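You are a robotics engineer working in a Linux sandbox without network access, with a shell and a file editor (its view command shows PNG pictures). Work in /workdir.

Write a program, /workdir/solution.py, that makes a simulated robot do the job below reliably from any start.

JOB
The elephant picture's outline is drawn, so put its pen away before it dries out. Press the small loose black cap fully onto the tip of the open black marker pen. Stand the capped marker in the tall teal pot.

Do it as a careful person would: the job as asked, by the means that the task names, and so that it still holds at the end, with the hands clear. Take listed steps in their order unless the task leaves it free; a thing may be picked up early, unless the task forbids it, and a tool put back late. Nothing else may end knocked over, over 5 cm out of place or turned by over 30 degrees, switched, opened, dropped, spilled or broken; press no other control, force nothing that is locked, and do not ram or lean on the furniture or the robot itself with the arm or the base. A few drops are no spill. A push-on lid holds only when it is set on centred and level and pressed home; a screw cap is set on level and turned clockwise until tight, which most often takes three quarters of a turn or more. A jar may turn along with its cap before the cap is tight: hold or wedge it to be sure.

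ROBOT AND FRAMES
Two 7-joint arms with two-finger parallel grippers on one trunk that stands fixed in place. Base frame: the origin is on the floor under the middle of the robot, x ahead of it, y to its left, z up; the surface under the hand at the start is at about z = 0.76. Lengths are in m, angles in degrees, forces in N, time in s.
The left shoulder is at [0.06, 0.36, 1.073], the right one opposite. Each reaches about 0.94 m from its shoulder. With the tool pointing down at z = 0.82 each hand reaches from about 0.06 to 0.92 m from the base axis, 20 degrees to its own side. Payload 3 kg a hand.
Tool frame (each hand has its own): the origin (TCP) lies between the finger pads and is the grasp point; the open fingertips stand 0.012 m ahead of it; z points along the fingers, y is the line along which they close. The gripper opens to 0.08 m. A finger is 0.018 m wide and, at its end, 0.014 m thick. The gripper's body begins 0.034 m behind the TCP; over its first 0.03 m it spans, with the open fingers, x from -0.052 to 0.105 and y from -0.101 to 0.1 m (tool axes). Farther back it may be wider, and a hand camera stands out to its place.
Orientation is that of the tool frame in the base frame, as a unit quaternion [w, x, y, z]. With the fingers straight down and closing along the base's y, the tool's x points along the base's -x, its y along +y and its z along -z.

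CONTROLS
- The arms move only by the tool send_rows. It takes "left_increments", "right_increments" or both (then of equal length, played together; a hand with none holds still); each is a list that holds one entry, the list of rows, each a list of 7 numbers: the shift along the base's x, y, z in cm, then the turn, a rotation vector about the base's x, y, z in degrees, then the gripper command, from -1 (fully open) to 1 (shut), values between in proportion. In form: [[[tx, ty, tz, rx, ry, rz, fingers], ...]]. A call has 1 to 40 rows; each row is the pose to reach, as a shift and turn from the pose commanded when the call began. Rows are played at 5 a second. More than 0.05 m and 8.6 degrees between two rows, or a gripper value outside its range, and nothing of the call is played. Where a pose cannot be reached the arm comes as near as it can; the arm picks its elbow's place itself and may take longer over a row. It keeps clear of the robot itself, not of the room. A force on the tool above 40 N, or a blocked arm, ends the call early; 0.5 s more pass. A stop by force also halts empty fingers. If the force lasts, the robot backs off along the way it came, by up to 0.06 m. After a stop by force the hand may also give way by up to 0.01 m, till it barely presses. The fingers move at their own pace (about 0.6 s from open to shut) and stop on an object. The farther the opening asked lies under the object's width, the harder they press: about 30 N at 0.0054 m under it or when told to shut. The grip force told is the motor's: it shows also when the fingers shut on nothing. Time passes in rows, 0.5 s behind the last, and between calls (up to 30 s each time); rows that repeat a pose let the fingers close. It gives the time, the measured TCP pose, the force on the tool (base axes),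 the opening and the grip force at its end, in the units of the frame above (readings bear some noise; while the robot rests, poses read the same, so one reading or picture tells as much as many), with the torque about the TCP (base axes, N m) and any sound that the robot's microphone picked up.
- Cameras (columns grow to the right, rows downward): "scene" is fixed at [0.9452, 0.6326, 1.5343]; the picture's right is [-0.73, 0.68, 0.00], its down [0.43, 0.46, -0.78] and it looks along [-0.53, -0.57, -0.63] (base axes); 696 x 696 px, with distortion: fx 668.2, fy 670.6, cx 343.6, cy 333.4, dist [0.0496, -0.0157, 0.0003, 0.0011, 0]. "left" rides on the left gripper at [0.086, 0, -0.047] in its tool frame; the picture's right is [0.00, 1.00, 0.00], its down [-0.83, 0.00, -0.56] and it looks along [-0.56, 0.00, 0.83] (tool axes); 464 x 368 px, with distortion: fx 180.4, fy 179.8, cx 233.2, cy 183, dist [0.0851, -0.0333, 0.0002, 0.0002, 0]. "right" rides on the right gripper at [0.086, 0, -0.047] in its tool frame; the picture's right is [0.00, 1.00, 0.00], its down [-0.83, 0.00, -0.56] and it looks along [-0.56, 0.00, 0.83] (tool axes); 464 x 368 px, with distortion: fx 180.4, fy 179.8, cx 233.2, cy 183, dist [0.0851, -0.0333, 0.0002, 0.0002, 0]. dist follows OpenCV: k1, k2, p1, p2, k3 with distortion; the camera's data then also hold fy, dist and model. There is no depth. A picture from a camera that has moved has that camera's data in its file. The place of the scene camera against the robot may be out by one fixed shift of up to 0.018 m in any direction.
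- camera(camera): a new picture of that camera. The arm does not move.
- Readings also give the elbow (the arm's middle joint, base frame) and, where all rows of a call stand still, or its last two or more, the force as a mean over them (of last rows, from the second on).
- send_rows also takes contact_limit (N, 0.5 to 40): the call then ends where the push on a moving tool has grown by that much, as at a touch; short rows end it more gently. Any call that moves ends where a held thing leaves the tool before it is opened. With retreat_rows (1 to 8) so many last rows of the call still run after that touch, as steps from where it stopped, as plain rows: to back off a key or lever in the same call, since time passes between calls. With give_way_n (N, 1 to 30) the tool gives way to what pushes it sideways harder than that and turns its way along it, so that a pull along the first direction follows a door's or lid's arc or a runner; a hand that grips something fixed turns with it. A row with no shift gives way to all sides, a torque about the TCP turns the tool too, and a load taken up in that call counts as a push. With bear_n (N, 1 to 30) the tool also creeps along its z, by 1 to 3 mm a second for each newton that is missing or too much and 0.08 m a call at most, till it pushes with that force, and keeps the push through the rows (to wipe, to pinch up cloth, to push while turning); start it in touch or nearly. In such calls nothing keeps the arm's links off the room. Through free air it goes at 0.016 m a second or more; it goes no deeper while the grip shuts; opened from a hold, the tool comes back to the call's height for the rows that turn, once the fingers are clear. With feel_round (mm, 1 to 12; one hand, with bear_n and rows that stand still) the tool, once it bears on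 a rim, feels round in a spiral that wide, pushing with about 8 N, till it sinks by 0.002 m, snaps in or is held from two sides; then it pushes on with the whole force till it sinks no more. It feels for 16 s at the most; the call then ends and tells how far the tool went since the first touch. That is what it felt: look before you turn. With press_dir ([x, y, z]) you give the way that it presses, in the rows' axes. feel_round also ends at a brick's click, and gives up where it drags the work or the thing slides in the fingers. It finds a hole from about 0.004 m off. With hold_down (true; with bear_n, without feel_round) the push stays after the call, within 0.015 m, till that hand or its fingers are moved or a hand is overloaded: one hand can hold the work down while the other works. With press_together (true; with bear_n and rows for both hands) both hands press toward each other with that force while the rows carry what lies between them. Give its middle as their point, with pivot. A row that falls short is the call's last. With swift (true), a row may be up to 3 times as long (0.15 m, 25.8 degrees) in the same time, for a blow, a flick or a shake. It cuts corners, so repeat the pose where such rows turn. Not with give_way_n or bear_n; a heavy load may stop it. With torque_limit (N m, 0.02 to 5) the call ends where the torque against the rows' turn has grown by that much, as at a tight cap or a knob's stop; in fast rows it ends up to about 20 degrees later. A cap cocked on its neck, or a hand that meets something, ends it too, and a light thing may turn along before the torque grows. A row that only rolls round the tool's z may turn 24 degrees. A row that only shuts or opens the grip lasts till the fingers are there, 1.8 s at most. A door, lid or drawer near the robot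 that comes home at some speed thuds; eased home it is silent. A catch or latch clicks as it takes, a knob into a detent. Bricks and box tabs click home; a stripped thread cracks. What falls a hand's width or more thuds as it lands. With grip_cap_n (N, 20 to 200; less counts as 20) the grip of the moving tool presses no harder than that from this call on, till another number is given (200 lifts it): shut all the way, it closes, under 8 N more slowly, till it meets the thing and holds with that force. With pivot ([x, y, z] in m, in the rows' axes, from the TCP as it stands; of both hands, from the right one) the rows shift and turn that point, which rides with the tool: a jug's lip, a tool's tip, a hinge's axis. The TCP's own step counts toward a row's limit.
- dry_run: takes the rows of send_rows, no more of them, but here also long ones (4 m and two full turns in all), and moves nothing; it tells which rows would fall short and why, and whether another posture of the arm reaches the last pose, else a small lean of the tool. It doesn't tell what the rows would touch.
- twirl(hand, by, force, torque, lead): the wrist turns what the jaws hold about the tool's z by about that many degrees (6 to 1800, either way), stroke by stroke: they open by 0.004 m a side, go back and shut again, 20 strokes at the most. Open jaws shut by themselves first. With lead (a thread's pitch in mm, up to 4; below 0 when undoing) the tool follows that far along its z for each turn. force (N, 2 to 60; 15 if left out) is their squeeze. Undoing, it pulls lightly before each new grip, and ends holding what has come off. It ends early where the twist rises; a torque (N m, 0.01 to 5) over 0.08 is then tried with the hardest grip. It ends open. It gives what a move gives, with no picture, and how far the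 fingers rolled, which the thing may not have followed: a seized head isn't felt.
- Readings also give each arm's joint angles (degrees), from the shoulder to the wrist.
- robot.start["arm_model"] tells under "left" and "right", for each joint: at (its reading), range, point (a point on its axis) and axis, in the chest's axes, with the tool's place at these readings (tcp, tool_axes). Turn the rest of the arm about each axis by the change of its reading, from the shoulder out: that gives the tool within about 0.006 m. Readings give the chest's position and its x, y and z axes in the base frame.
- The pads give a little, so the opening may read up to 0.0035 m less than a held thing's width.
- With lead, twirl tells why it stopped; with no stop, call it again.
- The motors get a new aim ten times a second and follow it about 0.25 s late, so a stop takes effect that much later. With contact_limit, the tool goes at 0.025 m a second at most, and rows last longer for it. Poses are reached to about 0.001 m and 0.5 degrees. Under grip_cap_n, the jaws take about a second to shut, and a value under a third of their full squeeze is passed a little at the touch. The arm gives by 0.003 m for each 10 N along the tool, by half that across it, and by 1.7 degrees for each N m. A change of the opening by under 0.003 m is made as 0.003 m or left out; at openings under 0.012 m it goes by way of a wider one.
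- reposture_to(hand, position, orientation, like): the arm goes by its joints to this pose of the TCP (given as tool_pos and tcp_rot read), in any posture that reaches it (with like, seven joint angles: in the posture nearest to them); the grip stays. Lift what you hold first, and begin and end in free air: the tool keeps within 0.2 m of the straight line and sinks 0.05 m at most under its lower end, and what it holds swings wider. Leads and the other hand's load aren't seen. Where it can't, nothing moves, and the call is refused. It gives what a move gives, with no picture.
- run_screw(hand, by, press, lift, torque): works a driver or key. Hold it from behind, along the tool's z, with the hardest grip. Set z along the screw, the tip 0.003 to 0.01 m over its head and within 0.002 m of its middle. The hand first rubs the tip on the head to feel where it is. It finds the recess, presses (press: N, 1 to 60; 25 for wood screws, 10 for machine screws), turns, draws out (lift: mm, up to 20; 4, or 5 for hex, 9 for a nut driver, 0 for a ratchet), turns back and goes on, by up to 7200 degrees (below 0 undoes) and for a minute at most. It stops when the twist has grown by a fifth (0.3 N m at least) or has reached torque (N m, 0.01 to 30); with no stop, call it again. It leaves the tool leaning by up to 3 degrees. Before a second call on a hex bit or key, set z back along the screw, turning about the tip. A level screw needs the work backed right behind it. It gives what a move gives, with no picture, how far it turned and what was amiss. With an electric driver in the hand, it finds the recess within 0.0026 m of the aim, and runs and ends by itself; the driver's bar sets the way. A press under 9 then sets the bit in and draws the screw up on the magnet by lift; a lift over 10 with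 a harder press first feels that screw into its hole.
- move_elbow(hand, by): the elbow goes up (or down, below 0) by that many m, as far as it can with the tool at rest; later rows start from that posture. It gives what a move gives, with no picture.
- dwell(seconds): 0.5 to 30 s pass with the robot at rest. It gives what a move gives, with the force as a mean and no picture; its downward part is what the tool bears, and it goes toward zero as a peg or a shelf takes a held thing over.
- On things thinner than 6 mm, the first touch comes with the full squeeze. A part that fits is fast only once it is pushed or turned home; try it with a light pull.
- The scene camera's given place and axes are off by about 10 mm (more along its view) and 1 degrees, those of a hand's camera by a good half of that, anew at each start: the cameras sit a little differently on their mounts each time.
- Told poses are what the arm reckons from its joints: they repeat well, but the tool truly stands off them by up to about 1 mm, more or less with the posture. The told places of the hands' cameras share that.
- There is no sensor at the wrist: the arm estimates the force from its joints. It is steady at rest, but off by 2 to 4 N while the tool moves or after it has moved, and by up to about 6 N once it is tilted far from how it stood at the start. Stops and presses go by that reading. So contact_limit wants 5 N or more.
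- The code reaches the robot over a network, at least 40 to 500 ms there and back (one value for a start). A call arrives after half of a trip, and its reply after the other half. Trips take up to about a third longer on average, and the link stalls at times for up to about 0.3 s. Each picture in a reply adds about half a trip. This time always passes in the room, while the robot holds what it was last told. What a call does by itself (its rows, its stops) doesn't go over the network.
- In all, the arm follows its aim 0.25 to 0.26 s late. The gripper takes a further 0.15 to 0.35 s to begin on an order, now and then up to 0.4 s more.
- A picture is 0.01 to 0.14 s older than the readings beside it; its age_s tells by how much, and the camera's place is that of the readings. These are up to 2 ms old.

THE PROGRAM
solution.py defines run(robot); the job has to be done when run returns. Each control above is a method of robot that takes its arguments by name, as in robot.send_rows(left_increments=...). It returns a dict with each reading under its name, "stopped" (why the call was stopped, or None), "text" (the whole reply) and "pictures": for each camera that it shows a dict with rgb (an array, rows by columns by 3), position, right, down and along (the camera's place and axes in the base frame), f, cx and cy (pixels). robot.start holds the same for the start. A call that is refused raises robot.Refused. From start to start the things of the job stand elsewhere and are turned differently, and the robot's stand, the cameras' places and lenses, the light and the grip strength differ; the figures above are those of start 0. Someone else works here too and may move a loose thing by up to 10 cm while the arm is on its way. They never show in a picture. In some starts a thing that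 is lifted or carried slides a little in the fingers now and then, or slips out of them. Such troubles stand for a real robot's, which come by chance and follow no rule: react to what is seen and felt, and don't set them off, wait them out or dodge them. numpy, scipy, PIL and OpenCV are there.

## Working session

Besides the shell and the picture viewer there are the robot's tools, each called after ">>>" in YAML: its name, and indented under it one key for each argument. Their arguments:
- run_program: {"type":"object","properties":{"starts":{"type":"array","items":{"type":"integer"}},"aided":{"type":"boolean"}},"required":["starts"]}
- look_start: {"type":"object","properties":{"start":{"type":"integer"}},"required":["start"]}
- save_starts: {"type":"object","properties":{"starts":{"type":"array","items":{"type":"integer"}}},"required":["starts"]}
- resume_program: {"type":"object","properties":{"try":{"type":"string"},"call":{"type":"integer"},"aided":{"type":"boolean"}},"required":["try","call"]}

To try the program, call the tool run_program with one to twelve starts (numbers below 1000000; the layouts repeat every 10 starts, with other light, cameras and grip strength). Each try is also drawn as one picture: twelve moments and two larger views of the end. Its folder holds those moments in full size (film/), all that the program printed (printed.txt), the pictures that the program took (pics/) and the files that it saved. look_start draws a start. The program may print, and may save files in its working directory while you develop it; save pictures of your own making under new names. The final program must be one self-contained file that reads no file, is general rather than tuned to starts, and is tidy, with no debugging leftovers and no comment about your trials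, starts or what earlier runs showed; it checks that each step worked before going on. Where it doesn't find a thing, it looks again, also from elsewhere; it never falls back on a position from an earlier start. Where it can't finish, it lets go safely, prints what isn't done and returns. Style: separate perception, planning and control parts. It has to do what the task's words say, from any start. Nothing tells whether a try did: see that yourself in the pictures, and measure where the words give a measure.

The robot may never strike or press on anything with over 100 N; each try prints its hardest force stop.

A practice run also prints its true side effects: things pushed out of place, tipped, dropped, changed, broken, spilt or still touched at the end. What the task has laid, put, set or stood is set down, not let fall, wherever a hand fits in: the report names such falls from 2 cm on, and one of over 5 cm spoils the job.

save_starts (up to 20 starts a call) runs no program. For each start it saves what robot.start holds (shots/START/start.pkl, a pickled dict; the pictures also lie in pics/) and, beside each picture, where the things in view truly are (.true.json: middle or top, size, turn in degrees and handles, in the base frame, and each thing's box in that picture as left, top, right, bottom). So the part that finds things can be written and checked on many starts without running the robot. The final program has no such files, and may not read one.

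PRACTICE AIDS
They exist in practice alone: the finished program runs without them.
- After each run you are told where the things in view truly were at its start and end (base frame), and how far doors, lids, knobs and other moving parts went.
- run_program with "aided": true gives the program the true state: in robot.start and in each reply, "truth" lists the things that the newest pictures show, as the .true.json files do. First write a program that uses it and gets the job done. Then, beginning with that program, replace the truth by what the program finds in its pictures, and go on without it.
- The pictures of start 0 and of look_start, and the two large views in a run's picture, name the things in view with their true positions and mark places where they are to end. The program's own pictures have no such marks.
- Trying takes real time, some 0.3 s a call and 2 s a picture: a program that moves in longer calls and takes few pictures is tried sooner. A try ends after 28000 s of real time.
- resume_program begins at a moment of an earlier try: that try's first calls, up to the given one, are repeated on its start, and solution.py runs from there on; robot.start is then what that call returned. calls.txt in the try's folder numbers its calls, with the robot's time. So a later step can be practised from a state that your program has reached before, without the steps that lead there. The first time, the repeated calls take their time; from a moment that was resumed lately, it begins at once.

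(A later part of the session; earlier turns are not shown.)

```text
push 66.6 F [  0.8  -1.9 -19.3] [ 0.4 -1.7 21.9] rel [  1.3  -6.6 -74.3] d 43.2 26.2 26.4 []
push 67.8 F [ -0.5  -1.3 -22.5] [ 0.8 -1.1 24.8] rel [  1.5  -6.9 -74.4] d 43.1 25.7 26.3 []
push 68.9 F [ -0.3  -0.4 -24.4] [ 0.7 -0.9 27.7] rel [  2.3  -6.7 -74.3] d 43.2 25.9 25.8 []
push 70.0 F [ -2.7  -2.  -26. ] [ 0.9  0.2 30. ] rel [  2.   -6.8 -74.2] d 43.3 26.4 25.6 []
push 71.2 F [ -1.7  -2.2 -28.1] [ 1.3  0.4 31.9] rel [  2.3  -6.4 -73.9] d 43.6 25.5 26.6 []
  T home 71.2 ([0.605, -0.098, 0.881], 32.0, 35) ([0.577, -0.067, 0.936], -118.0, 40) ([0.458, 0.314, 0.81], 173.0, 0)
relax 73.2 F [0.5 0.3 3. ] [-2.4 -2.7  2.3] rel [ -0.4  -6.6 -76.1] d 41.4 25.9 26.0 []
  T carry 78.8 ([0.548, -0.056, 0.765], 55.0, 90) ([0.57, -0.058, 0.944], -117.0, 40) ([0.458, 0.314, 0.81], 173.0, 0)
  T pothover 85.2 ([0.548, -0.056, 0.765], 55.0, 90) ([0.496, 0.281, 1.047], -21.0, 1) ([0.458, 0.314, 0.81], 173.0, 0)
  T pothover 86.8 ([0.548, -0.056, 0.765], 55.0, 90) ([0.458, 0.314, 1.009], -20.0, 1) ([0.458, 0.314, 0.81], 173.0, 0)
bottom t 93.9 |L [0.458, 0.3149, 0.8801] [-0.3, 0.4, 2.7] 0.011 |R [0.5796, -0.3602, 0.9998] [-0.8, -0.6, -0.9] 0.08 []
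lean t 95.5 |L [0.4811, 0.2958, 0.8761] [-2.4, 1.0, 1.6] 0.011 |R [0.5793, -0.36, 1.0001] [-1.0, -0.1, -0.7] 0.08 []
  T end 98.8 ([0.548, -0.056, 0.765], 55.0, 90) ([0.454, 0.323, 0.773], 47.0, 90) ([0.458, 0.314, 0.81], 173.0, 0)

start 8: the program ran to its end; ended at 80 s after 79 calls; force stops 1, the hardest at 40 N; side effects: none; picture: runs/005_start8/film.png
truly, at the start (base frame, m): marker pen middle [0.693, -0.18, 0.765], turned 75.0 degrees; brush pot middle [0.406, 0.256, 0.81], turned 4.0 degrees; marker cap middle [0.52, -0.139, 0.781], turned -90.0 degrees; blank board middle [0.63, 0.26, 0.762], turned -97.0 degrees; blue marker pen middle [0.645, 0.38, 0.766], turned 85.0 degrees; marker cap middle [0.592, 0.384, 0.766], turned 85.0 degrees; paint jar middle [0.707, -0.227, 0.779], turned -118.0 degrees; red marker pen middle [0.635, 0.412, 0.766], turned 92.0 degrees; stick-on mirror middle [0.591, -0.025, 0.762], turned -90.0 degrees; marker cap middle [0.582, 0.41, 0.766], turned 92.0 degrees; stick-on mirror middle [0.618, -0.019, 0.762], turned -90.0 degrees; elephant picture middle [0.681, -0.321, 0.762], turned -107.0 degrees; backing card middle [0.6, 0.0, 0.76], turned -78.0 degrees; paint jar lid middle [0.722, -0.277, 0.77], turned -90.0 degrees; stick-on mirror middle [0.582, 0.018, 0.762], turned -90.0 degrees; flat paintbrush middle [0.618, -0.404, 0.767], turned 45.0 degrees
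truly, at the end (base frame, m): marker pen middle [0.559, -0.052, 0.765], turned 47.0 degrees; brush pot middle [0.406, 0.256, 0.81], turned 4.0 degrees; marker cap middle [0.422, 0.235, 0.787], turned -23.0 degrees; flat paintbrush middle [0.618, -0.404, 0.767], turned 45.0 degrees; elephant picture middle [0.681, -0.321, 0.762], turned -107.0 degrees; tape roll middle [0.58, -0.487, 0.763], turned 96.0 degrees; paint jar lid middle [0.722, -0.277, 0.77], turned -90.0 degrees; pencil middle [0.684, -0.492, 0.763], turned -14.0 degrees; paint jar middle [0.707, -0.227, 0.779], turned -118.0 degrees; blank board middle [0.63, 0.26, 0.762], turned -97.0 degrees; marker cap middle [0.592, 0.384, 0.766], turned 85.0 degrees; marker cap middle [0.582, 0.41, 0.766], turned 92.0 degrees; mixing cup middle [0.7, -0.545, 0.776], turned -90.0 degrees; paint jar lid middle [0.838, -0.348, 0.795], turned -67.0 degrees; paint jar lid middle [0.829, -0.286, 0.795], turned -104.0 degrees; eraser middle [0.57, -0.6, 0.766], turned -65.0 degrees
8, 0.896], 43.0, 40) ([0.548, -0.037, 0.98], -116.0, 40) ([0.406, 0.256, 0.81], 4.0, 0)
  pen in hand [4.4 0.1 7.1] cap in hand [-0.1  0.   7.9]
touch 43.0 F [ 0.8 -1.6 -4.2] [0.3 3.1 3.3] rel [  1.2  -7.4 -81.5] d 36.0 33.0 33.6 []
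push 44.4 F [-0.6 -1.1 -1.2] [0.4 3.2 0.3] rel [  0.6  -7.  -76.5] d 41.0 33.1 33.6 []
push 46.1 F [-0.4 -1.1 -3.2] [-0.5  2.4  2.9] rel [  0.7  -6.5 -75.2] d 42.3 33.1 32.8 []
push 47.1 F [-0.1 -1.  -4.5] [-0.6  2.3  5.7] rel [  0.5  -6.3 -74.6] d 42.9 32.9 33.1 []
push 48.0 F [-0.4 -0.4 -6.8] [0.5 2.2 6.9] rel [  0.6  -6.4 -74.6] d 42.9 33.1 32.6 []
push 49.0 F [-0.9 -0.7 -8.5] [0.  2.5 9.1] rel [  0.9  -6.1 -74.3] d 43.2 33.2 33.2 []
push 49.9 F [ -1.1  -1.  -10.6] [ 0.7  2.3 10.7] rel [  0.9  -5.8 -73.7] d 43.8 33.1 33.3 []
push 50.9 F [ -1.4  -1.  -12.3] [ 0.2  2.  12.5] rel [  0.8  -5.6 -73.5] d 44.0 33.4 32.8 []
push 51.9 F [ -1.7  -0.1 -15.1] [-0.4  2.4 14.7] rel [  0.8  -4.8 -72.8] d 44.7 33.1 33.3 []
push 52.8 F [ -1.5  -0.3 -16.7] [ 0.4  2.7 15.5] rel [  0.9  -4.4 -72.3] d 45.2 33.4 33.0 []
push 53.8 F [ -2.8  -1.6 -18.3] [ 1.5  2.9 17.6] rel [  1.2  -3.9 -72.1] d 45.4 33.0 33.4 []
push 54.8 F [ -2.1  -2.  -20.5] [ 1.8  4.2 19.8] rel [  1.2  -4.3 -71.5] d 46.0 33.3 33.1 []
push 55.7 F [ -1.9  -2.3 -22.7] [ 1.9  4.2 21.3] rel [  1.3  -4.1 -71.3] d 46.2 32.8 33.2 []
push 56.7 F [ -2.7  -2.9 -25. ] [ 2.2  4.5 24. ] rel [  1.3  -3.6 -71. ] d 46.5 32.9 33.3 []
push 57.6 F [ -2.9  -3.4 -27.5] [ 2.3  5.1 25.7] rel [  1.4  -3.4 -71. ] d 46.5 32.4 33.2 []
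  T home 57.6 ([0.602, -0.096, 0.89], 41.0, 35) ([0.578, -0.07, 0.937], -118.0, 41) ([0.406, 0.256, 0.81], 4.0, 0)
relax 59.0 F [ 0.3  1.5 -2. ] [-0.1  0.9  2.9] rel [  0.6  -6.2 -75.3] d 42.2 33.4 32.9 []
  T carry 64.1 ([0.559, -0.052, 0.765], 47.0, 90) ([0.569, -0.059, 0.944], -118.0, 40) ([0.406, 0.256, 0.81], 4.0, 0)
  T pothover 68.7 ([0.559, -0.052, 0.765], 47.0, 90) ([0.442, 0.223, 1.052], -17.0, 0) ([0.406, 0.256, 0.81], 4.0, 0)
  T pothover 69.7 ([0.559, -0.052, 0.765], 47.0, 90) ([0.406, 0.256, 1.012], -18.0, 0) ([0.406, 0.256, 0.81], 4.0, 0)
bottom t 75.2 |L [0.4062, 0.2561, 0.8799] [-0.6, 1.5, -0.7] 0.0109 |R [0.58, -0.3605, 1.0007] [0.0, 0.5, 0.6] 0.0801 ['stops so far: 1, the hardest at 40 N']
lean t 76.6 |L [0.4295, 0.2363, 0.8763] [-1.6, 0.9, 0.4] 0.0109 |R [0.5801, -0.3606, 1.0007] [0.1, -0.1, 0.3] 0.0801 ['stops so far: 1, the hardest at 40 N']
  T end 79.7 ([0.559, -0.052, 0.765], 47.0, 90) ([0.422, 0.235, 0.787], -23.0, 0) ([0.406, 0.256, 0.81], 4.0, 0)

start 9: the program ran to its end; ended at 78 s after 71 calls; force stops 0; side effects: none; picture: runs/005_start9/film.png
truly, at the start (base frame, m): marker pen middle [0.793, -0.18, 0.765], turned 75.0 degrees; brush pot middle [0.497, 0.032, 0.81], turned -135.0 degrees; marker cap middle [0.62, -0.139, 0.781], turned -90.0 degrees; flat paintbrush middle [0.718, -0.404, 0.767], turned 45.0 degrees; blank board middle [0.73, 0.26, 0.762], turned -97.0 degrees; elephant picture middle [0.781, -0.321, 0.762], turned -107.0 degrees; tape roll middle [0.68, -0.487, 0.763], turned 96.0 degrees; marker cap middle [0.692, 0.384, 0.766], turned 85.0 degrees; paint jar middle [0.807, -0.227, 0.779], turned -118.0 degrees; stick-on mirror middle [0.682, 0.018, 0.762], turned -90.0 degrees
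truly, at the end (base frame, m): marker pen middle [0.511, 0.02, 0.83], turned 124.0 degrees; brush pot middle [0.497, 0.032, 0.81], turned -135.0 degrees; marker cap middle [0.522, 0.011, 0.881], turned -17.0 degrees; flat paintbrush middle [0.718, -0.404, 0.767], turned 45.0 degrees; stick-on mirror middle [0.682, 0.018, 0.762], turned -90.0 degrees; stick-on mirror middle [0.691, -0.025, 0.762], turned -90.0 degrees; tape roll middle [0.68, -0.487, 0.763], turned 96.0 degrees; backing card middle [0.7, 0.0, 0.76], turned -78.0 degrees; stick-on mirror middle [0.709, 0.024, 0.762], turned -90.0 degrees; stick-on mirror middle [0.718, -0.019, 0.762], turned -90.0 degrees; elephant picture middle [0.781, -0.321, 0.762], turned -107.0 degrees; pencil middle [0.784, -0.492, 0.763], turned -14.0 degrees; paint jar lid middle [0.822, -0.277, 0.77], turned -90.0 degrees; paint jar middle [0.807, -0.227, 0.779], turned -118.0 degrees; eraser middle [0.67, -0.6, 0.766], turned -65.0 degrees; mixing cup middle [0.8, -0.545, 0.776], turned -90.0 degrees
41.4 |L [0.5441, -0.0342, 0.9868] [0.7, 0.4, 1.9] 0.0109 |R [0.6036, -0.0945, 0.8973] [-0.9, -1.3, 1.0] 0.0096 []
  T near 41.4 ([0.59, -0.08, 0.907], 34.0, 41) ([0.547, -0.037, 0.98], -117.0, 40) ([0.497, 0.032, 0.81], -135.0, 0)
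  pen in hand [20.2  0.6  9. ] cap in hand [ 0.1 -1.3  7.8]
STOP stopped in row 13 (left hand): the force on the tool changed by as much as was asked; the commanded pose now lies on the row's line, as far along as the tool got
touch 44.7 F [-0.2  1.5 -2.4] [-1.7 -0.7  1.3] rel [  0.8  -8.3 -96.5] d 21.0 19.8 19.2 []
STOP stopped in row 10 (left hand): it sank and bears again, or is held from two sides; the commanded pose is now the measured one
feel 51.3 F [-0.4  1.9 -2.1] [-1.1  0.8  2.7] rel [  0.8  -9.3 -81.9] d 35.6 19.6 19.9 []
push 52.4 F [-0.6  1.  -4.5] [-0.3 -0.9  2.8] rel [  1.   -9.3 -81.8] d 35.7 19.7 20.0 []
push 53.4 F [-1.8  0.8 -6.9] [0.1 1.2 5.8] rel [  0.9  -9.3 -81.7] d 35.8 20.2 19.6 []
push 54.4 F [-1.1  0.3 -9.3] [-2.1  2.5  7.3] rel [  1.   -9.3 -81.7] d 35.8 20.5 20.2 []
push 55.3 F [ -1.6  -0.5 -11.1] [-1.2  0.  10.6] rel [  1.1  -9.6 -81.4] d 36.1 19.7 19.8 []
push 56.3 F [ -2.3  -0.6 -12.9] [ 1.8  1.9 12.2] rel [  1.1  -8.9 -80.5] d 37.0 19.9 19.9 ['heard: snap']
  T home 56.3 ([0.595, -0.087, 0.902], 33.0, 41) ([0.571, -0.062, 0.942], -118.0, 40) ([0.497, 0.032, 0.81], -135.0, 0)
relax 57.8 F [-0.2  1.8  1. ] [-2.8 -0.7 -0.1] rel [  0.6  -8.6 -80.3] d 37.2 20.4 19.4 []
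  T carry 62.7 ([0.591, -0.083, 0.905], 33.0, 40) ([0.568, -0.059, 0.945], -118.0, 40) ([0.497, 0.032, 0.81], -135.0, 0)
  T pothover 67.1 ([0.535, -0.001, 0.999], 125.0, 0) ([0.534, -0.001, 1.052], -18.0, 0) ([0.497, 0.032, 0.81], -135.0, 0)
  T pothover 68.2 ([0.496, 0.032, 0.959], 125.0, 0) ([0.495, 0.032, 1.012], -17.0, 0) ([0.497, 0.032, 0.81], -135.0, 0)
STOP stopped in row 11 (left hand): the force on the tool changed by as much as was asked; the commanded pose now lies on the row's line, as far along as the tool got
bottom t 73.0 |L [0.4976, 0.0318, 0.8926] [-0.9, -1.4, 0.1] 0.0109 |R [0.5798, -0.3594, 0.9998] [0.7, 0.8, 0.0] 0.0796 ["stopped in row 11 (left hand): the force on the tool changed by as much as was asked; the commanded pose now lies on the row's line, as far along as the tool got"]
lean t 74.4 |L [0.5217, 0.0115, 0.8895] [-1.3, -0.6, 2.1] 0.0109 |R [0.5797, -0.3594, 0.9999] [-0.8, -0.2, -0.6] 0.0796 []
  T end 77.8 ([0.511, 0.02, 0.83], 124.0, 16) ([0.522, 0.011, 0.881], -17.0, 16) ([0.497, 0.032, 0.81], -135.0, 0)

start 10: the program ran to its end; ended at 87 s after 70 calls; force stops 0; side effects: none; picture: runs/005_start10/film.png
truly, at the start (base frame, m): marker pen middle [0.743, -0.08, 0.765], turned 75.0 degrees; brush pot middle [0.413, 0.37, 0.81], turned -8.0 degrees; blank board middle [0.68, 0.36, 0.762], turned -97.0 degrees; marker cap middle [0.57, -0.039, 0.781], turned -90.0 degrees; stick-on mirror middle [0.632, 0.118, 0.762], turned -90.0 degrees; stick-on mirror middle [0.659, 0.124, 0.762], turned -90.0 degrees; flat paintbrush middle [0.668, -0.304, 0.767], turned 45.0 degrees; backing card middle [0.65, 0.1, 0.76], turned -78.0 degrees; marker cap middle [0.642, 0.484, 0.766], turned 85.0 degrees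; stick-on mirror middle [0.641, 0.075, 0.762], turned -90.0 degrees; stick-on mirror middle [0.668, 0.081, 0.762], turned -90.0 degrees; elephant picture middle [0.731, -0.221, 0.762], turned -107.0 degrees; marker cap middle [0.632, 0.51, 0.766], turned 92.0 degrees; blue marker pen middle [0.695, 0.48, 0.766], turned 85.0 degrees; tape roll middle [0.63, -0.387, 0.763], turned 96.0 degrees; paint jar middle [0.757, -0.127, 0.779], turned -118.0 degrees
truly, at the end (base frame, m): marker pen middle [0.427, 0.359, 0.83], turned 123.0 degrees; brush pot middle [0.413, 0.37, 0.81], turned -8.0 degrees; marker cap middle [0.438, 0.349, 0.88], turned -16.0 degrees; tape roll middle [0.63, -0.387, 0.763], turned 96.0 degrees; flat paintbrush middle [0.668, -0.304, 0.767], turned 45.0 degrees; eraser middle [0.62, -0.5, 0.766], turned -65.0 degrees; pencil middle [0.734, -0.392, 0.763], turned -14.0 degrees; mixing cup middle [0.75, -0.445, 0.776], turned -90.0 degrees; elephant picture middle [0.731, -0.221, 0.762], turned -107.0 degrees; marker cap middle [0.642, 0.484, 0.766], turned 85.0 degrees; blank board middle [0.68, 0.36, 0.762], turned -97.0 degrees; marker cap middle [0.632, 0.51, 0.766], turned 92.0 degrees; paint jar lid middle [0.772, -0.177, 0.77], turned -90.0 degrees; rinsing glass middle [0.85, -0.455, 0.803], turned -90.0 degrees; paint jar middle [0.757, -0.127, 0.779], turned -118.0 degrees; blue marker pen middle [0.695, 0.48, 0.766], turned 85.0 degrees
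truly, parts that move: dryer switch slides from 0 (shut) to 16 (open) mm: -0 at the start, -0 to -0 on the way, -0 at the end
plift 38.1 ([0.56, -0.353, 0.922], 75.0, 90) ([0.57, -0.04, 0.91], -92.0, 1) ([0.413, 0.37, 0.81], -8.0, 0)
near t 45.7 |L [0.5442, -0.0341, 0.9862] [-0.7, 0.0, 1.8] 0.0111 |R [0.6038, -0.0929, 0.8975] [-0.1, 0.2, 0.0] 0.0095 []
  T near 45.7 ([0.59, -0.079, 0.909], 32.0, 40) ([0.548, -0.038, 0.979], -117.0, 40) ([0.413, 0.37, 0.81], -8.0, 0)
  pen in hand [21.4  0.1  7.6] cap in hand [-0.1 -0.5  9. ]
STOP stopped in row 12 (left hand): the force on the tool changed by as much as was asked; the commanded pose now lies on the row's line, as far along as the tool got
touch 49.4 F [-0.9  1.2 -1.6] [-0.8  0.6  1. ] rel [ -0.2  -7.2 -99.1] d 18.4 29.8 29.9 []
STOP stopped in row 10 (left hand): it sank and bears again, or is held from two sides; the commanded pose is now the measured one
feel 56.4 F [-1.1 -0.7 -2.1] [-0.5  0.5  1.3] rel [  1.6  -8.  -84.4] d 33.1 30.3 30.5 []
push 58.1 F [ 0.4 -1.8 -4.9] [-1.   0.4  3.9] rel [  1.4  -7.8 -84.6] d 32.9 30.0 29.9 []
push 59.3 F [-1.9 -1.1 -8.2] [ 0.9 -0.2  7. ] rel [  2.   -8.2 -84.6] d 32.9 29.5 29.5 []
push 60.4 F [ -2.1  -1.2 -11. ] [ 2.  -0.2  9.2] rel [  1.6  -8.2 -84.5] d 33.0 29.9 30.3 []
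push 61.5 F [ -1.1   1.2 -11.9] [-0.9  1.2 11. ] rel [  1.4  -8.  -83.5] d 34.0 30.3 30.1 ['heard: snap']
  T home 61.5 ([0.595, -0.085, 0.904], 31.0, 41) ([0.571, -0.06, 0.944], -118.0, 40) ([0.413, 0.37, 0.81], -8.0, 0)
relax 63.5 F [-0.4  1.3  0.3] [0.1 1.  2.3] rel [  1.1  -7.7 -83.5] d 34.0 29.6 29.9 []
  T carry 68.8 ([0.593, -0.082, 0.906], 32.0, 40) ([0.57, -0.058, 0.946], -118.0, 40) ([0.413, 0.37, 0.81], -8.0, 0)
  T pothover 74.6 ([0.451, 0.337, 0.998], 123.0, 1) ([0.451, 0.338, 1.051], -18.0, 1) ([0.413, 0.37, 0.81], -8.0, 0)
  T pothover 76.0 ([0.414, 0.369, 0.959], 123.0, 1) ([0.414, 0.369, 1.011], -18.0, 1) ([0.413, 0.37, 0.81], -8.0, 0)
STOP stopped in row 10 (left hand): the force on the tool changed by as much as was asked; the commanded pose now lies on the row's line, as far along as the tool got
bottom t 81.4 |L [0.4128, 0.3704, 0.8936] [-1.1, -0.6, 2.1] 0.0111 |R [0.5803, -0.3603, 0.9998] [-0.2, 0.7, 0.5] 0.0796 ["stopped in row 10 (left hand): the force on the tool changed by as much as was asked; the commanded pose now lies on the row's line, as far along as the tool got"]
lean t 82.9 |L [0.4372, 0.3508, 0.8905] [-1.3, -0.2, 4.6] 0.0111 |R [0.5803, -0.3603, 1.0] [0.2, 0.7, 0.6] 0.0796 []
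  T end 85.9 ([0.427, 0.359, 0.83], 123.0, 17) ([0.438, 0.349, 0.88], -16.0, 17) ([0.413, 0.37, 0.81], -8.0, 0)

start 11: the program ran to its end; ended at 89 s after 79 calls; force stops 0; side effects: none; picture: runs/005_start11/film.png
truly, at the start (base frame, m): marker pen middle [0.743, -0.129, 0.765], turned 75.0 degrees; brush pot middle [0.516, 0.341, 0.81], turned 19.0 degrees; marker cap middle [0.57, -0.089, 0.781], turned -90.0 degrees; flat paintbrush middle [0.668, -0.353, 0.767], turned 45.0 degrees; elephant picture middle [0.731, -0.271, 0.762], turned -107.0 degrees; paint jar middle [0.758, -0.177, 0.779], turned -118.0 degrees; paint jar lid middle [0.772, -0.227, 0.77], turned -90.0 degrees; tape roll middle [0.63, -0.437, 0.763], turned 96.0 degrees; blank board middle [0.68, 0.31, 0.762], turned -97.0 degrees; marker cap middle [0.642, 0.434, 0.766], turned 85.0 degrees; stick-on mirror middle [0.641, 0.026, 0.762], turned -90.0 degrees; blue marker pen middle [0.695, 0.43, 0.766], turned 85.0 degrees; pencil middle [0.734, -0.442, 0.763], turned -14.0 degrees
truly, at the end (base frame, m): marker pen middle [0.525, -0.063, 0.765], turned 74.0 degrees; brush pot middle [0.516, 0.341, 0.81], turned 19.0 degrees; marker cap middle [0.53, 0.331, 0.787], turned -19.0 degrees; flat paintbrush middle [0.668, -0.353, 0.767], turned 45.0 degrees; tape roll middle [0.63, -0.437, 0.763], turned 96.0 degrees; blank board middle [0.68, 0.31, 0.762], turned -97.0 degrees; marker cap middle [0.642, 0.434, 0.766], turned 85.0 degrees; marker cap middle [0.632, 0.46, 0.766], turned 92.0 degrees; blue marker pen middle [0.695, 0.43, 0.766], turned 85.0 degrees; pencil middle [0.734, -0.442, 0.763], turned -14.0 degrees; elephant picture middle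 [0.731, -0.271, 0.762], turned -107.0 degrees; red marker pen middle [0.685, 0.462, 0.766], turned 92.0 degrees; eraser middle [0.62, -0.55, 0.766], turned -65.0 degrees; mixing cup middle [0.75, -0.495, 0.776], turned -90.0 degrees; paint jar lid middle [0.772, -0.227, 0.77], turned -90.0 degrees; paint jar middle [0.758, -0.177, 0.779], turned -118.0 degrees
pose now lies on the row's line, as far along as the tool got
touch 42.9 F [ 0.6 -1.3 -0.8] [2.1 0.6 2.8] rel [  0.6  -6.9 -97.5] d 20.0 24.5 24.1 []
STOP stopped in row 10 (left hand): it sank and bears again, or is held from two sides; the commanded pose is now the measured one
feel 52.1 F [ 1.5 -1.8 -3.2] [1.6 0.6 2.2] rel [ -0.   -5.8 -81.6] d 35.9 24.2 23.8 ['heard: snap']
push 53.3 F [ 1.6 -1.5 -4.8] [1.3 0.1 4. ] rel [ -0.   -5.8 -81.6] d 35.9 24.3 24.7 []
push 54.3 F [-0.3 -1.1 -8. ] [2.1 1.3 6.9] rel [  0.1  -5.7 -81.3] d 36.2 24.4 23.7 []
push 55.3 F [ -0.4  -1.  -11.3] [2.1 2.  9.1] rel [  0.5  -5.8 -81.4] d 36.1 23.7 23.7 []
push 56.3 F [ -0.4  -2.  -13.9] [ 2.5  2.5 12. ] rel [  0.6  -5.8 -81.4] d 36.1 24.4 23.6 []
push 57.2 F [ -0.4  -2.1 -16.4] [ 2.5  2.  14.3] rel [  0.6  -5.4 -81.3] d 36.2 24.2 23.7 []
push 58.2 F [ -0.7  -1.8 -18.6] [ 2.4  2.1 16.5] rel [  0.8  -5.8 -81.1] d 36.4 24.3 23.8 []
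push 59.2 F [ -1.   -1.9 -20.9] [ 2.   2.4 18.7] rel [  0.8  -5.5 -80.7] d 36.8 24.0 23.8 []
push 60.2 F [ -1.1  -1.1 -22.3] [ 2.5  2.1 20.3] rel [  0.9  -4.9 -80.2] d 37.3 23.4 24.3 []
push 61.1 F [ -2.1  -2.  -22.8] [ 2.9  2.5 20.6] rel [  1.3  -5.1 -78.3] d 39.2 24.5 24.7 []
push 62.1 F [ -1.6  -2.  -22.3] [ 2.8  2.8 20.6] rel [  1.1  -5.2 -76.1] d 41.4 23.8 23.7 []
push 63.1 F [ -2.3  -1.8 -24.5] [ 3.   2.8 22.7] rel [  1.2  -4.9 -76.1] d 41.4 24.1 23.9 []
push 64.1 F [ -3.3  -2.7 -26.8] [ 4.2  3.2 24.5] rel [  1.3  -5.1 -75.9] d 41.6 24.2 24.1 []
push 65.1 F [ -3.   -3.  -28.3] [ 4.2  2.5 27. ] rel [  1.6  -4.4 -75.6] d 41.9 24.2 23.9 []
  T home 65.1 ([0.599, -0.093, 0.896], 41.0, 38) ([0.577, -0.069, 0.937], -118.0, 39) ([0.516, 0.341, 0.81], 19.0, 0)
relax 66.5 F [-0.2  0.9 -0.1] [ 0.7 -1.5  0.9] rel [  0.5  -4.2 -78.1] d 39.4 23.8 24.2 ['heard: pop']
  T carry 71.3 ([0.593, -0.087, 0.896], 38.0, 35) ([0.569, -0.06, 0.945], -117.0, 40) ([0.516, 0.341, 0.81], 19.0, 0)
  T pothover 76.9 ([0.525, -0.063, 0.765], 74.0, 90) ([0.555, 0.307, 1.052], -18.0, 0) ([0.516, 0.341, 0.81], 19.0, 0)
  T pothover 78.7 ([0.525, -0.063, 0.765], 74.0, 90) ([0.516, 0.341, 1.012], -17.0, 1) ([0.516, 0.341, 0.81], 19.0, 0)
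bottom t 84.3 |L [0.516, 0.3415, 0.8796] [0.4, 0.1, 1.2] 0.011 |R [0.5799, -0.36, 0.9994] [0.0, -0.4, 0.8] 0.0795 []
lean t 85.7 |L [0.539, 0.322, 0.8765] [-1.0, 2.6, -0.2] 0.011 |R [0.5797, -0.36, 0.9994] [0.2, -0.7, -0.2] 0.0795 []
  T end 88.7 ([0.525, -0.063, 0.765], 74.0, 90) ([0.53, 0.331, 0.787], -19.0, 30) ([0.516, 0.341, 0.81], 19.0, 0)
```

```bash
cd /workdir; for s in 2 7 8; do echo == $s; head -14 runs/005_start$s/printed.txt | sed 's/|L [^|]*//' | cut -c1-210; done; echo; for s in 0 3 9 10 11; do echo == $s; grep -E "T (penlift|park|capl|near)|in hand" runs/005_start$s/printed.txt | cut -c1-110; done; grep -h "T " runs/005_start*/printed.txt | grep -E "survey|hover" | grep -c .
```

```text
== 2
  T survey 1.8 ([0.793, -0.08, 0.765], 75.0, 90) ([0.62, -0.039, 0.781], -90.0, 0) ([0.527, 0.212, 0.81], -18.0, 0)
  T penhover 5.8 ([0.793, -0.08, 0.765], 75.0, 90) ([0.62, -0.039, 0.781], -90.0, 0) ([0.527, 0.212, 0.81], -18.0, 0)
  T penhover 7.6 ([0.793, -0.08, 0.765], 75.0, 90) ([0.62, -0.039, 0.781], -90.0, 0) ([0.527, 0.212, 0.81], -18.0, 0)
shut t 13.2 |R [0.7904, -0.0793, 0.7727] [-0.4, -0.1, -1.1] 0.0094 []
  T regrip 18.2 ([0.801, -0.051, 0.765], 75.0, 90) ([0.62, -0.039, 0.781], -90.0, 0) ([0.527, 0.212, 0.81], -18.0, 0)
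shut t 21.4 |R [0.7993, -0.051, 0.773] [0.9, 0.0, -1.4] 0.0094 []
lift t 22.8 |R [0.8047, -0.0532, 0.8068] [-0.3, -0.2, -0.7] 0.0094 ['right hand out of reach, approached as far as the arm can: row 2 (row 2: the arm is stretched; short by 0.034 m and 0.0 degrees)']
  T penlift 22.8 ([0.807, -0.053, 0.798], 74.0, 88) ([0.62, -0.039, 0.781], -90.0, 0) ([0.527, 0.212, 0.81], -18.0, 0)
  T park 27.3 ([0.583, -0.36, 0.919], 74.0, 86) ([0.62, -0.039, 0.781], -90.0, 0) ([0.527, 0.212, 0.81], -18.0, 0)
  T caphover 31.8 ([0.583, -0.36, 0.919], 74.0, 86) ([0.62, -0.039, 0.781], -90.0, 0) ([0.527, 0.212, 0.81], -18.0, 0)
  T caphover 33.8 ([0.583, -0.36, 0.919], 74.0, 86) ([0.62, -0.039, 0.781], -90.0, 0) ([0.527, 0.212, 0.81], -18.0, 0)
shut t 38.5 |R [0.5809, -0.3596, 0.9297] [0.6, 1.1, -1.2] 0.0094 []
lift t 40.1 |R [0.5811, -0.3596, 0.9295] [0.5, 1.1, -0.8] 0.0094 []
  T caplift 40.1 ([0.583, -0.36, 0.919], 74.0, 86) ([0.621, -0.04, 0.909], -92.0, 1) ([0.527, 0.212, 0.81], -18.0, 0)
== 7
  T survey 1.5 ([0.793, -0.079, 0.765], 75.0, 90) ([0.62, -0.039, 0.781], -90.0, 0) ([0.458, 0.314, 0.81], 173.0, 0)
  T penhover 6.9 ([0.793, -0.079, 0.765], 75.0, 90) ([0.62, -0.039, 0.781], -90.0, 0) ([0.458, 0.314, 0.81], 173.0, 0)
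  T penhover 8.8 ([0.793, -0.079, 0.765], 75.0, 90) ([0.62, -0.039, 0.781], -90.0, 0) ([0.458, 0.314, 0.81], 173.0, 0)
shut t 14.2 |R [0.7897, -0.0777, 0.7722] [0.2, 0.2, 0.1] 0.0097 []
  T regrip 19.3 ([0.802, -0.05, 0.765], 75.0, 90) ([0.62, -0.039, 0.781], -90.0, 0) ([0.458, 0.314, 0.81], 173.0, 0)
shut t 22.3 |R [0.7982, -0.0507, 0.772] [0.2, 0.1, -1.2] 0.0097 []
lift t 23.6 |R [0.8019, -0.0521, 0.7938] [0.3, 0.4, -1.5] 0.0097 ['right hand out of reach, approached as far as the arm can: row 1 (row 1: the arm is stretched; short by 0.012 m and 0.0 degrees)']
  T penlift 23.6 ([0.805, -0.053, 0.788], 75.0, 90) ([0.62, -0.039, 0.781], -90.0, 0) ([0.458, 0.314, 0.81], 173.0, 0)
  T park 27.4 ([0.583, -0.36, 0.921], 75.0, 87) ([0.62, -0.039, 0.781], -90.0, 0) ([0.458, 0.314, 0.81], 173.0, 0)
  T caphover 31.9 ([0.583, -0.36, 0.921], 75.0, 87) ([0.62, -0.039, 0.781], -90.0, 0) ([0.458, 0.314, 0.81], 173.0, 0)
  T caphover 34.4 ([0.583, -0.36, 0.921], 75.0, 87) ([0.62, -0.039, 0.781], -90.0, 0) ([0.458, 0.314, 0.81], 173.0, 0)
shut t 39.9 |R [0.5795, -0.3601, 0.9304] [0.4, 0.4, -0.2] 0.0095 []
lift t 41.4 |R [0.5796, -0.3601, 0.9303] [0.6, 0.3, -0.4] 0.0095 []
  T caplift 41.4 ([0.583, -0.36, 0.921], 75.0, 87) ([0.62, -0.039, 0.911], -90.0, 0) ([0.458, 0.314, 0.81], 173.0, 0)
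== 8
  T survey 2.3 ([0.693, -0.18, 0.765], 75.0, 90) ([0.52, -0.139, 0.781], -90.0, 0) ([0.406, 0.256, 0.81], 4.0, 0)
  T penhover 4.6 ([0.693, -0.18, 0.765], 75.0, 90) ([0.52, -0.139, 0.781], -90.0, 0) ([0.406, 0.256, 0.81], 4.0, 0)
  T penhover 6.2 ([0.693, -0.18, 0.765], 75.0, 90) None ([0.406, 0.256, 0.81], 4.0, 0)
shut t 10.3 |R [0.6899, -0.1799, 0.7724] [0.1, 0.0, 0.6] 0.0095 []
  T regrip 14.6 ([0.701, -0.15, 0.765], 75.0, 90) ([0.52, -0.139, 0.781], -90.0, 0) ([0.406, 0.256, 0.81], 4.0, 0)
STOP stopped in row 3 (right hand): the force on the tool passed its limit at 40 N (the readings are from after the stop); the commanded pose is now the measured one
shut t 17.3 |R [0.7053, -0.1532, 0.7723] [-0.2, 0.1, 0.9] 0.0095 ['stops so far: 1, the hardest at 40 N']
lift t 18.6 |R [0.7216, -0.1573, 0.8726] [1.3, 0.2, -0.4] 0.0095 ['stops so far: 1, the hardest at 40 N']
  T penlift 18.6 ([0.718, -0.156, 0.866], 75.0, 90) ([0.52, -0.139, 0.781], -90.0, 0) ([0.406, 0.256, 0.81], 4.0, 0)
  T park 20.8 ([0.576, -0.358, 0.923], 75.0, 90) ([0.52, -0.139, 0.781], -90.0, 0) ([0.406, 0.256, 0.81], 4.0, 0)
  T caphover 25.4 ([0.576, -0.358, 0.923], 75.0, 90) ([0.52, -0.139, 0.781], -90.0, 0) ([0.406, 0.256, 0.81], 4.0, 0)
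  T caphover 26.7 ([0.576, -0.358, 0.923], 75.0, 90) ([0.52, -0.139, 0.781], -90.0, 0) ([0.406, 0.256, 0.81], 4.0, 0)
shut t 30.3 |R [0.5801, -0.3592, 0.9299] [1.1, 0.3, 0.0] 0.0095 ['stops so far: 1, the hardest at 40 N']
lift t 31.9 |R [0.5801, -0.3591, 0.9299] [1.3, 0.2, 0.5] 0.0095 ['stops so far: 1, the hardest at 40 N']

== 0
  T penlift 18.0 ([0.75, -0.05, 0.866], 75.0, 90) ([0.57, -0.039, 0.781], -90.0, 0) ([0.413, 0.37, 0.81], -8.0
  T park 20.6 ([0.558, -0.354, 0.922], 75.0, 91) ([0.57, -0.039, 0.781], -90.0, 0) ([0.413, 0.37, 0.81], -8.0,
  T caplift 30.8 ([0.559, -0.354, 0.922], 75.0, 91) ([0.57, -0.039, 0.912], -90.0, 1) ([0.413, 0.37, 0.81], -8
  T near 36.5 ([0.591, -0.08, 0.909], 32.0, 40) ([0.548, -0.038, 0.979], -116.0, 40) ([0.413, 0.37, 0.81], -8.
  pen in hand [21.6  0.5  7.7] cap in hand [ 0.7 -0.   8.2]
== 3
  T penlift 26.6 ([0.753, -0.101, 0.865], 75.0, 90) ([0.57, -0.089, 0.781], -90.0, 0) ([0.514, 0.216, 0.81], -
  T park 29.9 ([0.56, -0.354, 0.923], 75.0, 90) ([0.57, -0.089, 0.781], -90.0, 0) ([0.514, 0.216, 0.81], -124.
  T caplift 45.8 ([0.56, -0.354, 0.922], 75.0, 90) ([0.57, -0.089, 0.911], -90.0, 0) ([0.514, 0.216, 0.81], -1
  T near 54.5 ([0.59, -0.079, 0.909], 33.0, 40) ([0.549, -0.038, 0.978], -117.0, 40) ([0.514, 0.216, 0.81], -1
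  pen in hand [20.5 -0.3  7.7] cap in hand [ 0.8 -0.2  9.2]
== 9
  T penlift 20.1 ([0.801, -0.152, 0.865], 75.0, 90) ([0.62, -0.139, 0.781], -90.0, 0) ([0.497, 0.032, 0.81], -
  T park 22.6 ([0.559, -0.355, 0.922], 75.0, 90) ([0.62, -0.139, 0.781], -90.0, 0) ([0.497, 0.032, 0.81], -135
  T caplift 34.4 ([0.559, -0.354, 0.922], 75.0, 90) ([0.618, -0.14, 0.912], -93.0, 1) ([0.497, 0.032, 0.81], -
  T near 41.4 ([0.59, -0.08, 0.907], 34.0, 41) ([0.547, -0.037, 0.98], -117.0, 40) ([0.497, 0.032, 0.81], -135
  pen in hand [20.2  0.6  9. ] cap in hand [ 0.1 -1.3  7.8]
== 10
  T penlift 21.5 ([0.751, -0.051, 0.866], 75.0, 90) ([0.57, -0.039, 0.781], -90.0, 0) ([0.413, 0.37, 0.81], -8
  T park 25.3 ([0.559, -0.354, 0.922], 75.0, 90) ([0.57, -0.039, 0.781], -90.0, 0) ([0.413, 0.37, 0.81], -8.0,
  T caplift 38.1 ([0.56, -0.353, 0.922], 75.0, 90) ([0.57, -0.04, 0.91], -92.0, 1) ([0.413, 0.37, 0.81], -8.0,
  T near 45.7 ([0.59, -0.079, 0.909], 32.0, 40) ([0.548, -0.038, 0.979], -117.0, 40) ([0.413, 0.37, 0.81], -8.
  pen in hand [21.4  0.1  7.6] cap in hand [-0.1 -0.5  9. ]
== 11
  T penlift 18.9 ([0.752, -0.1, 0.866], 75.0, 90) ([0.57, -0.089, 0.781], -90.0, 0) ([0.516, 0.341, 0.81], 19.
  T park 21.4 ([0.559, -0.354, 0.924], 75.0, 90) ([0.57, -0.089, 0.781], -90.0, 0) ([0.516, 0.341, 0.81], 19.0
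  T caplift 32.8 ([0.559, -0.354, 0.924], 75.0, 90) ([0.569, -0.089, 0.912], -91.0, 1) ([0.516, 0.341, 0.81], 
  T near 39.7 ([0.591, -0.081, 0.91], 42.0, 40) ([0.547, -0.036, 0.98], -117.0, 40) ([0.516, 0.341, 0.81], 19.
  pen in hand [21.3  0.4  6.6] cap in hand [ 0.3 -1.7  7.1]
78
```

```bash
cd /workdir; python3 - <<'E'
import pickle,numpy as np,cv2
rows=[]
for s in [0,2,4,7,9,11]:
    L=pickle.load(open(f'runs/005_start{s}/log.pkl','rb'))
    r=[]
    for cam,tag,k in [('right','survey',0),('right','penhover',0),('left','caphover',0)]:
        e=[l for l in L if l['cam']==cam and l['tag']==tag][k]
        im=e['pic']['rgb']
        r+= [im[225:315,100:180],im[225:315,285:365]]
    rows.append(np.hstack(r))
W=np.vstack(rows); W=cv2.resize(W,None,fx=3.2,fy=3.2,interpolation=cv2.INTER_CUBIC)
cv2.imwrite('/tmp/a.png',W[...,::-1])
E
```

```text
(no output)
```

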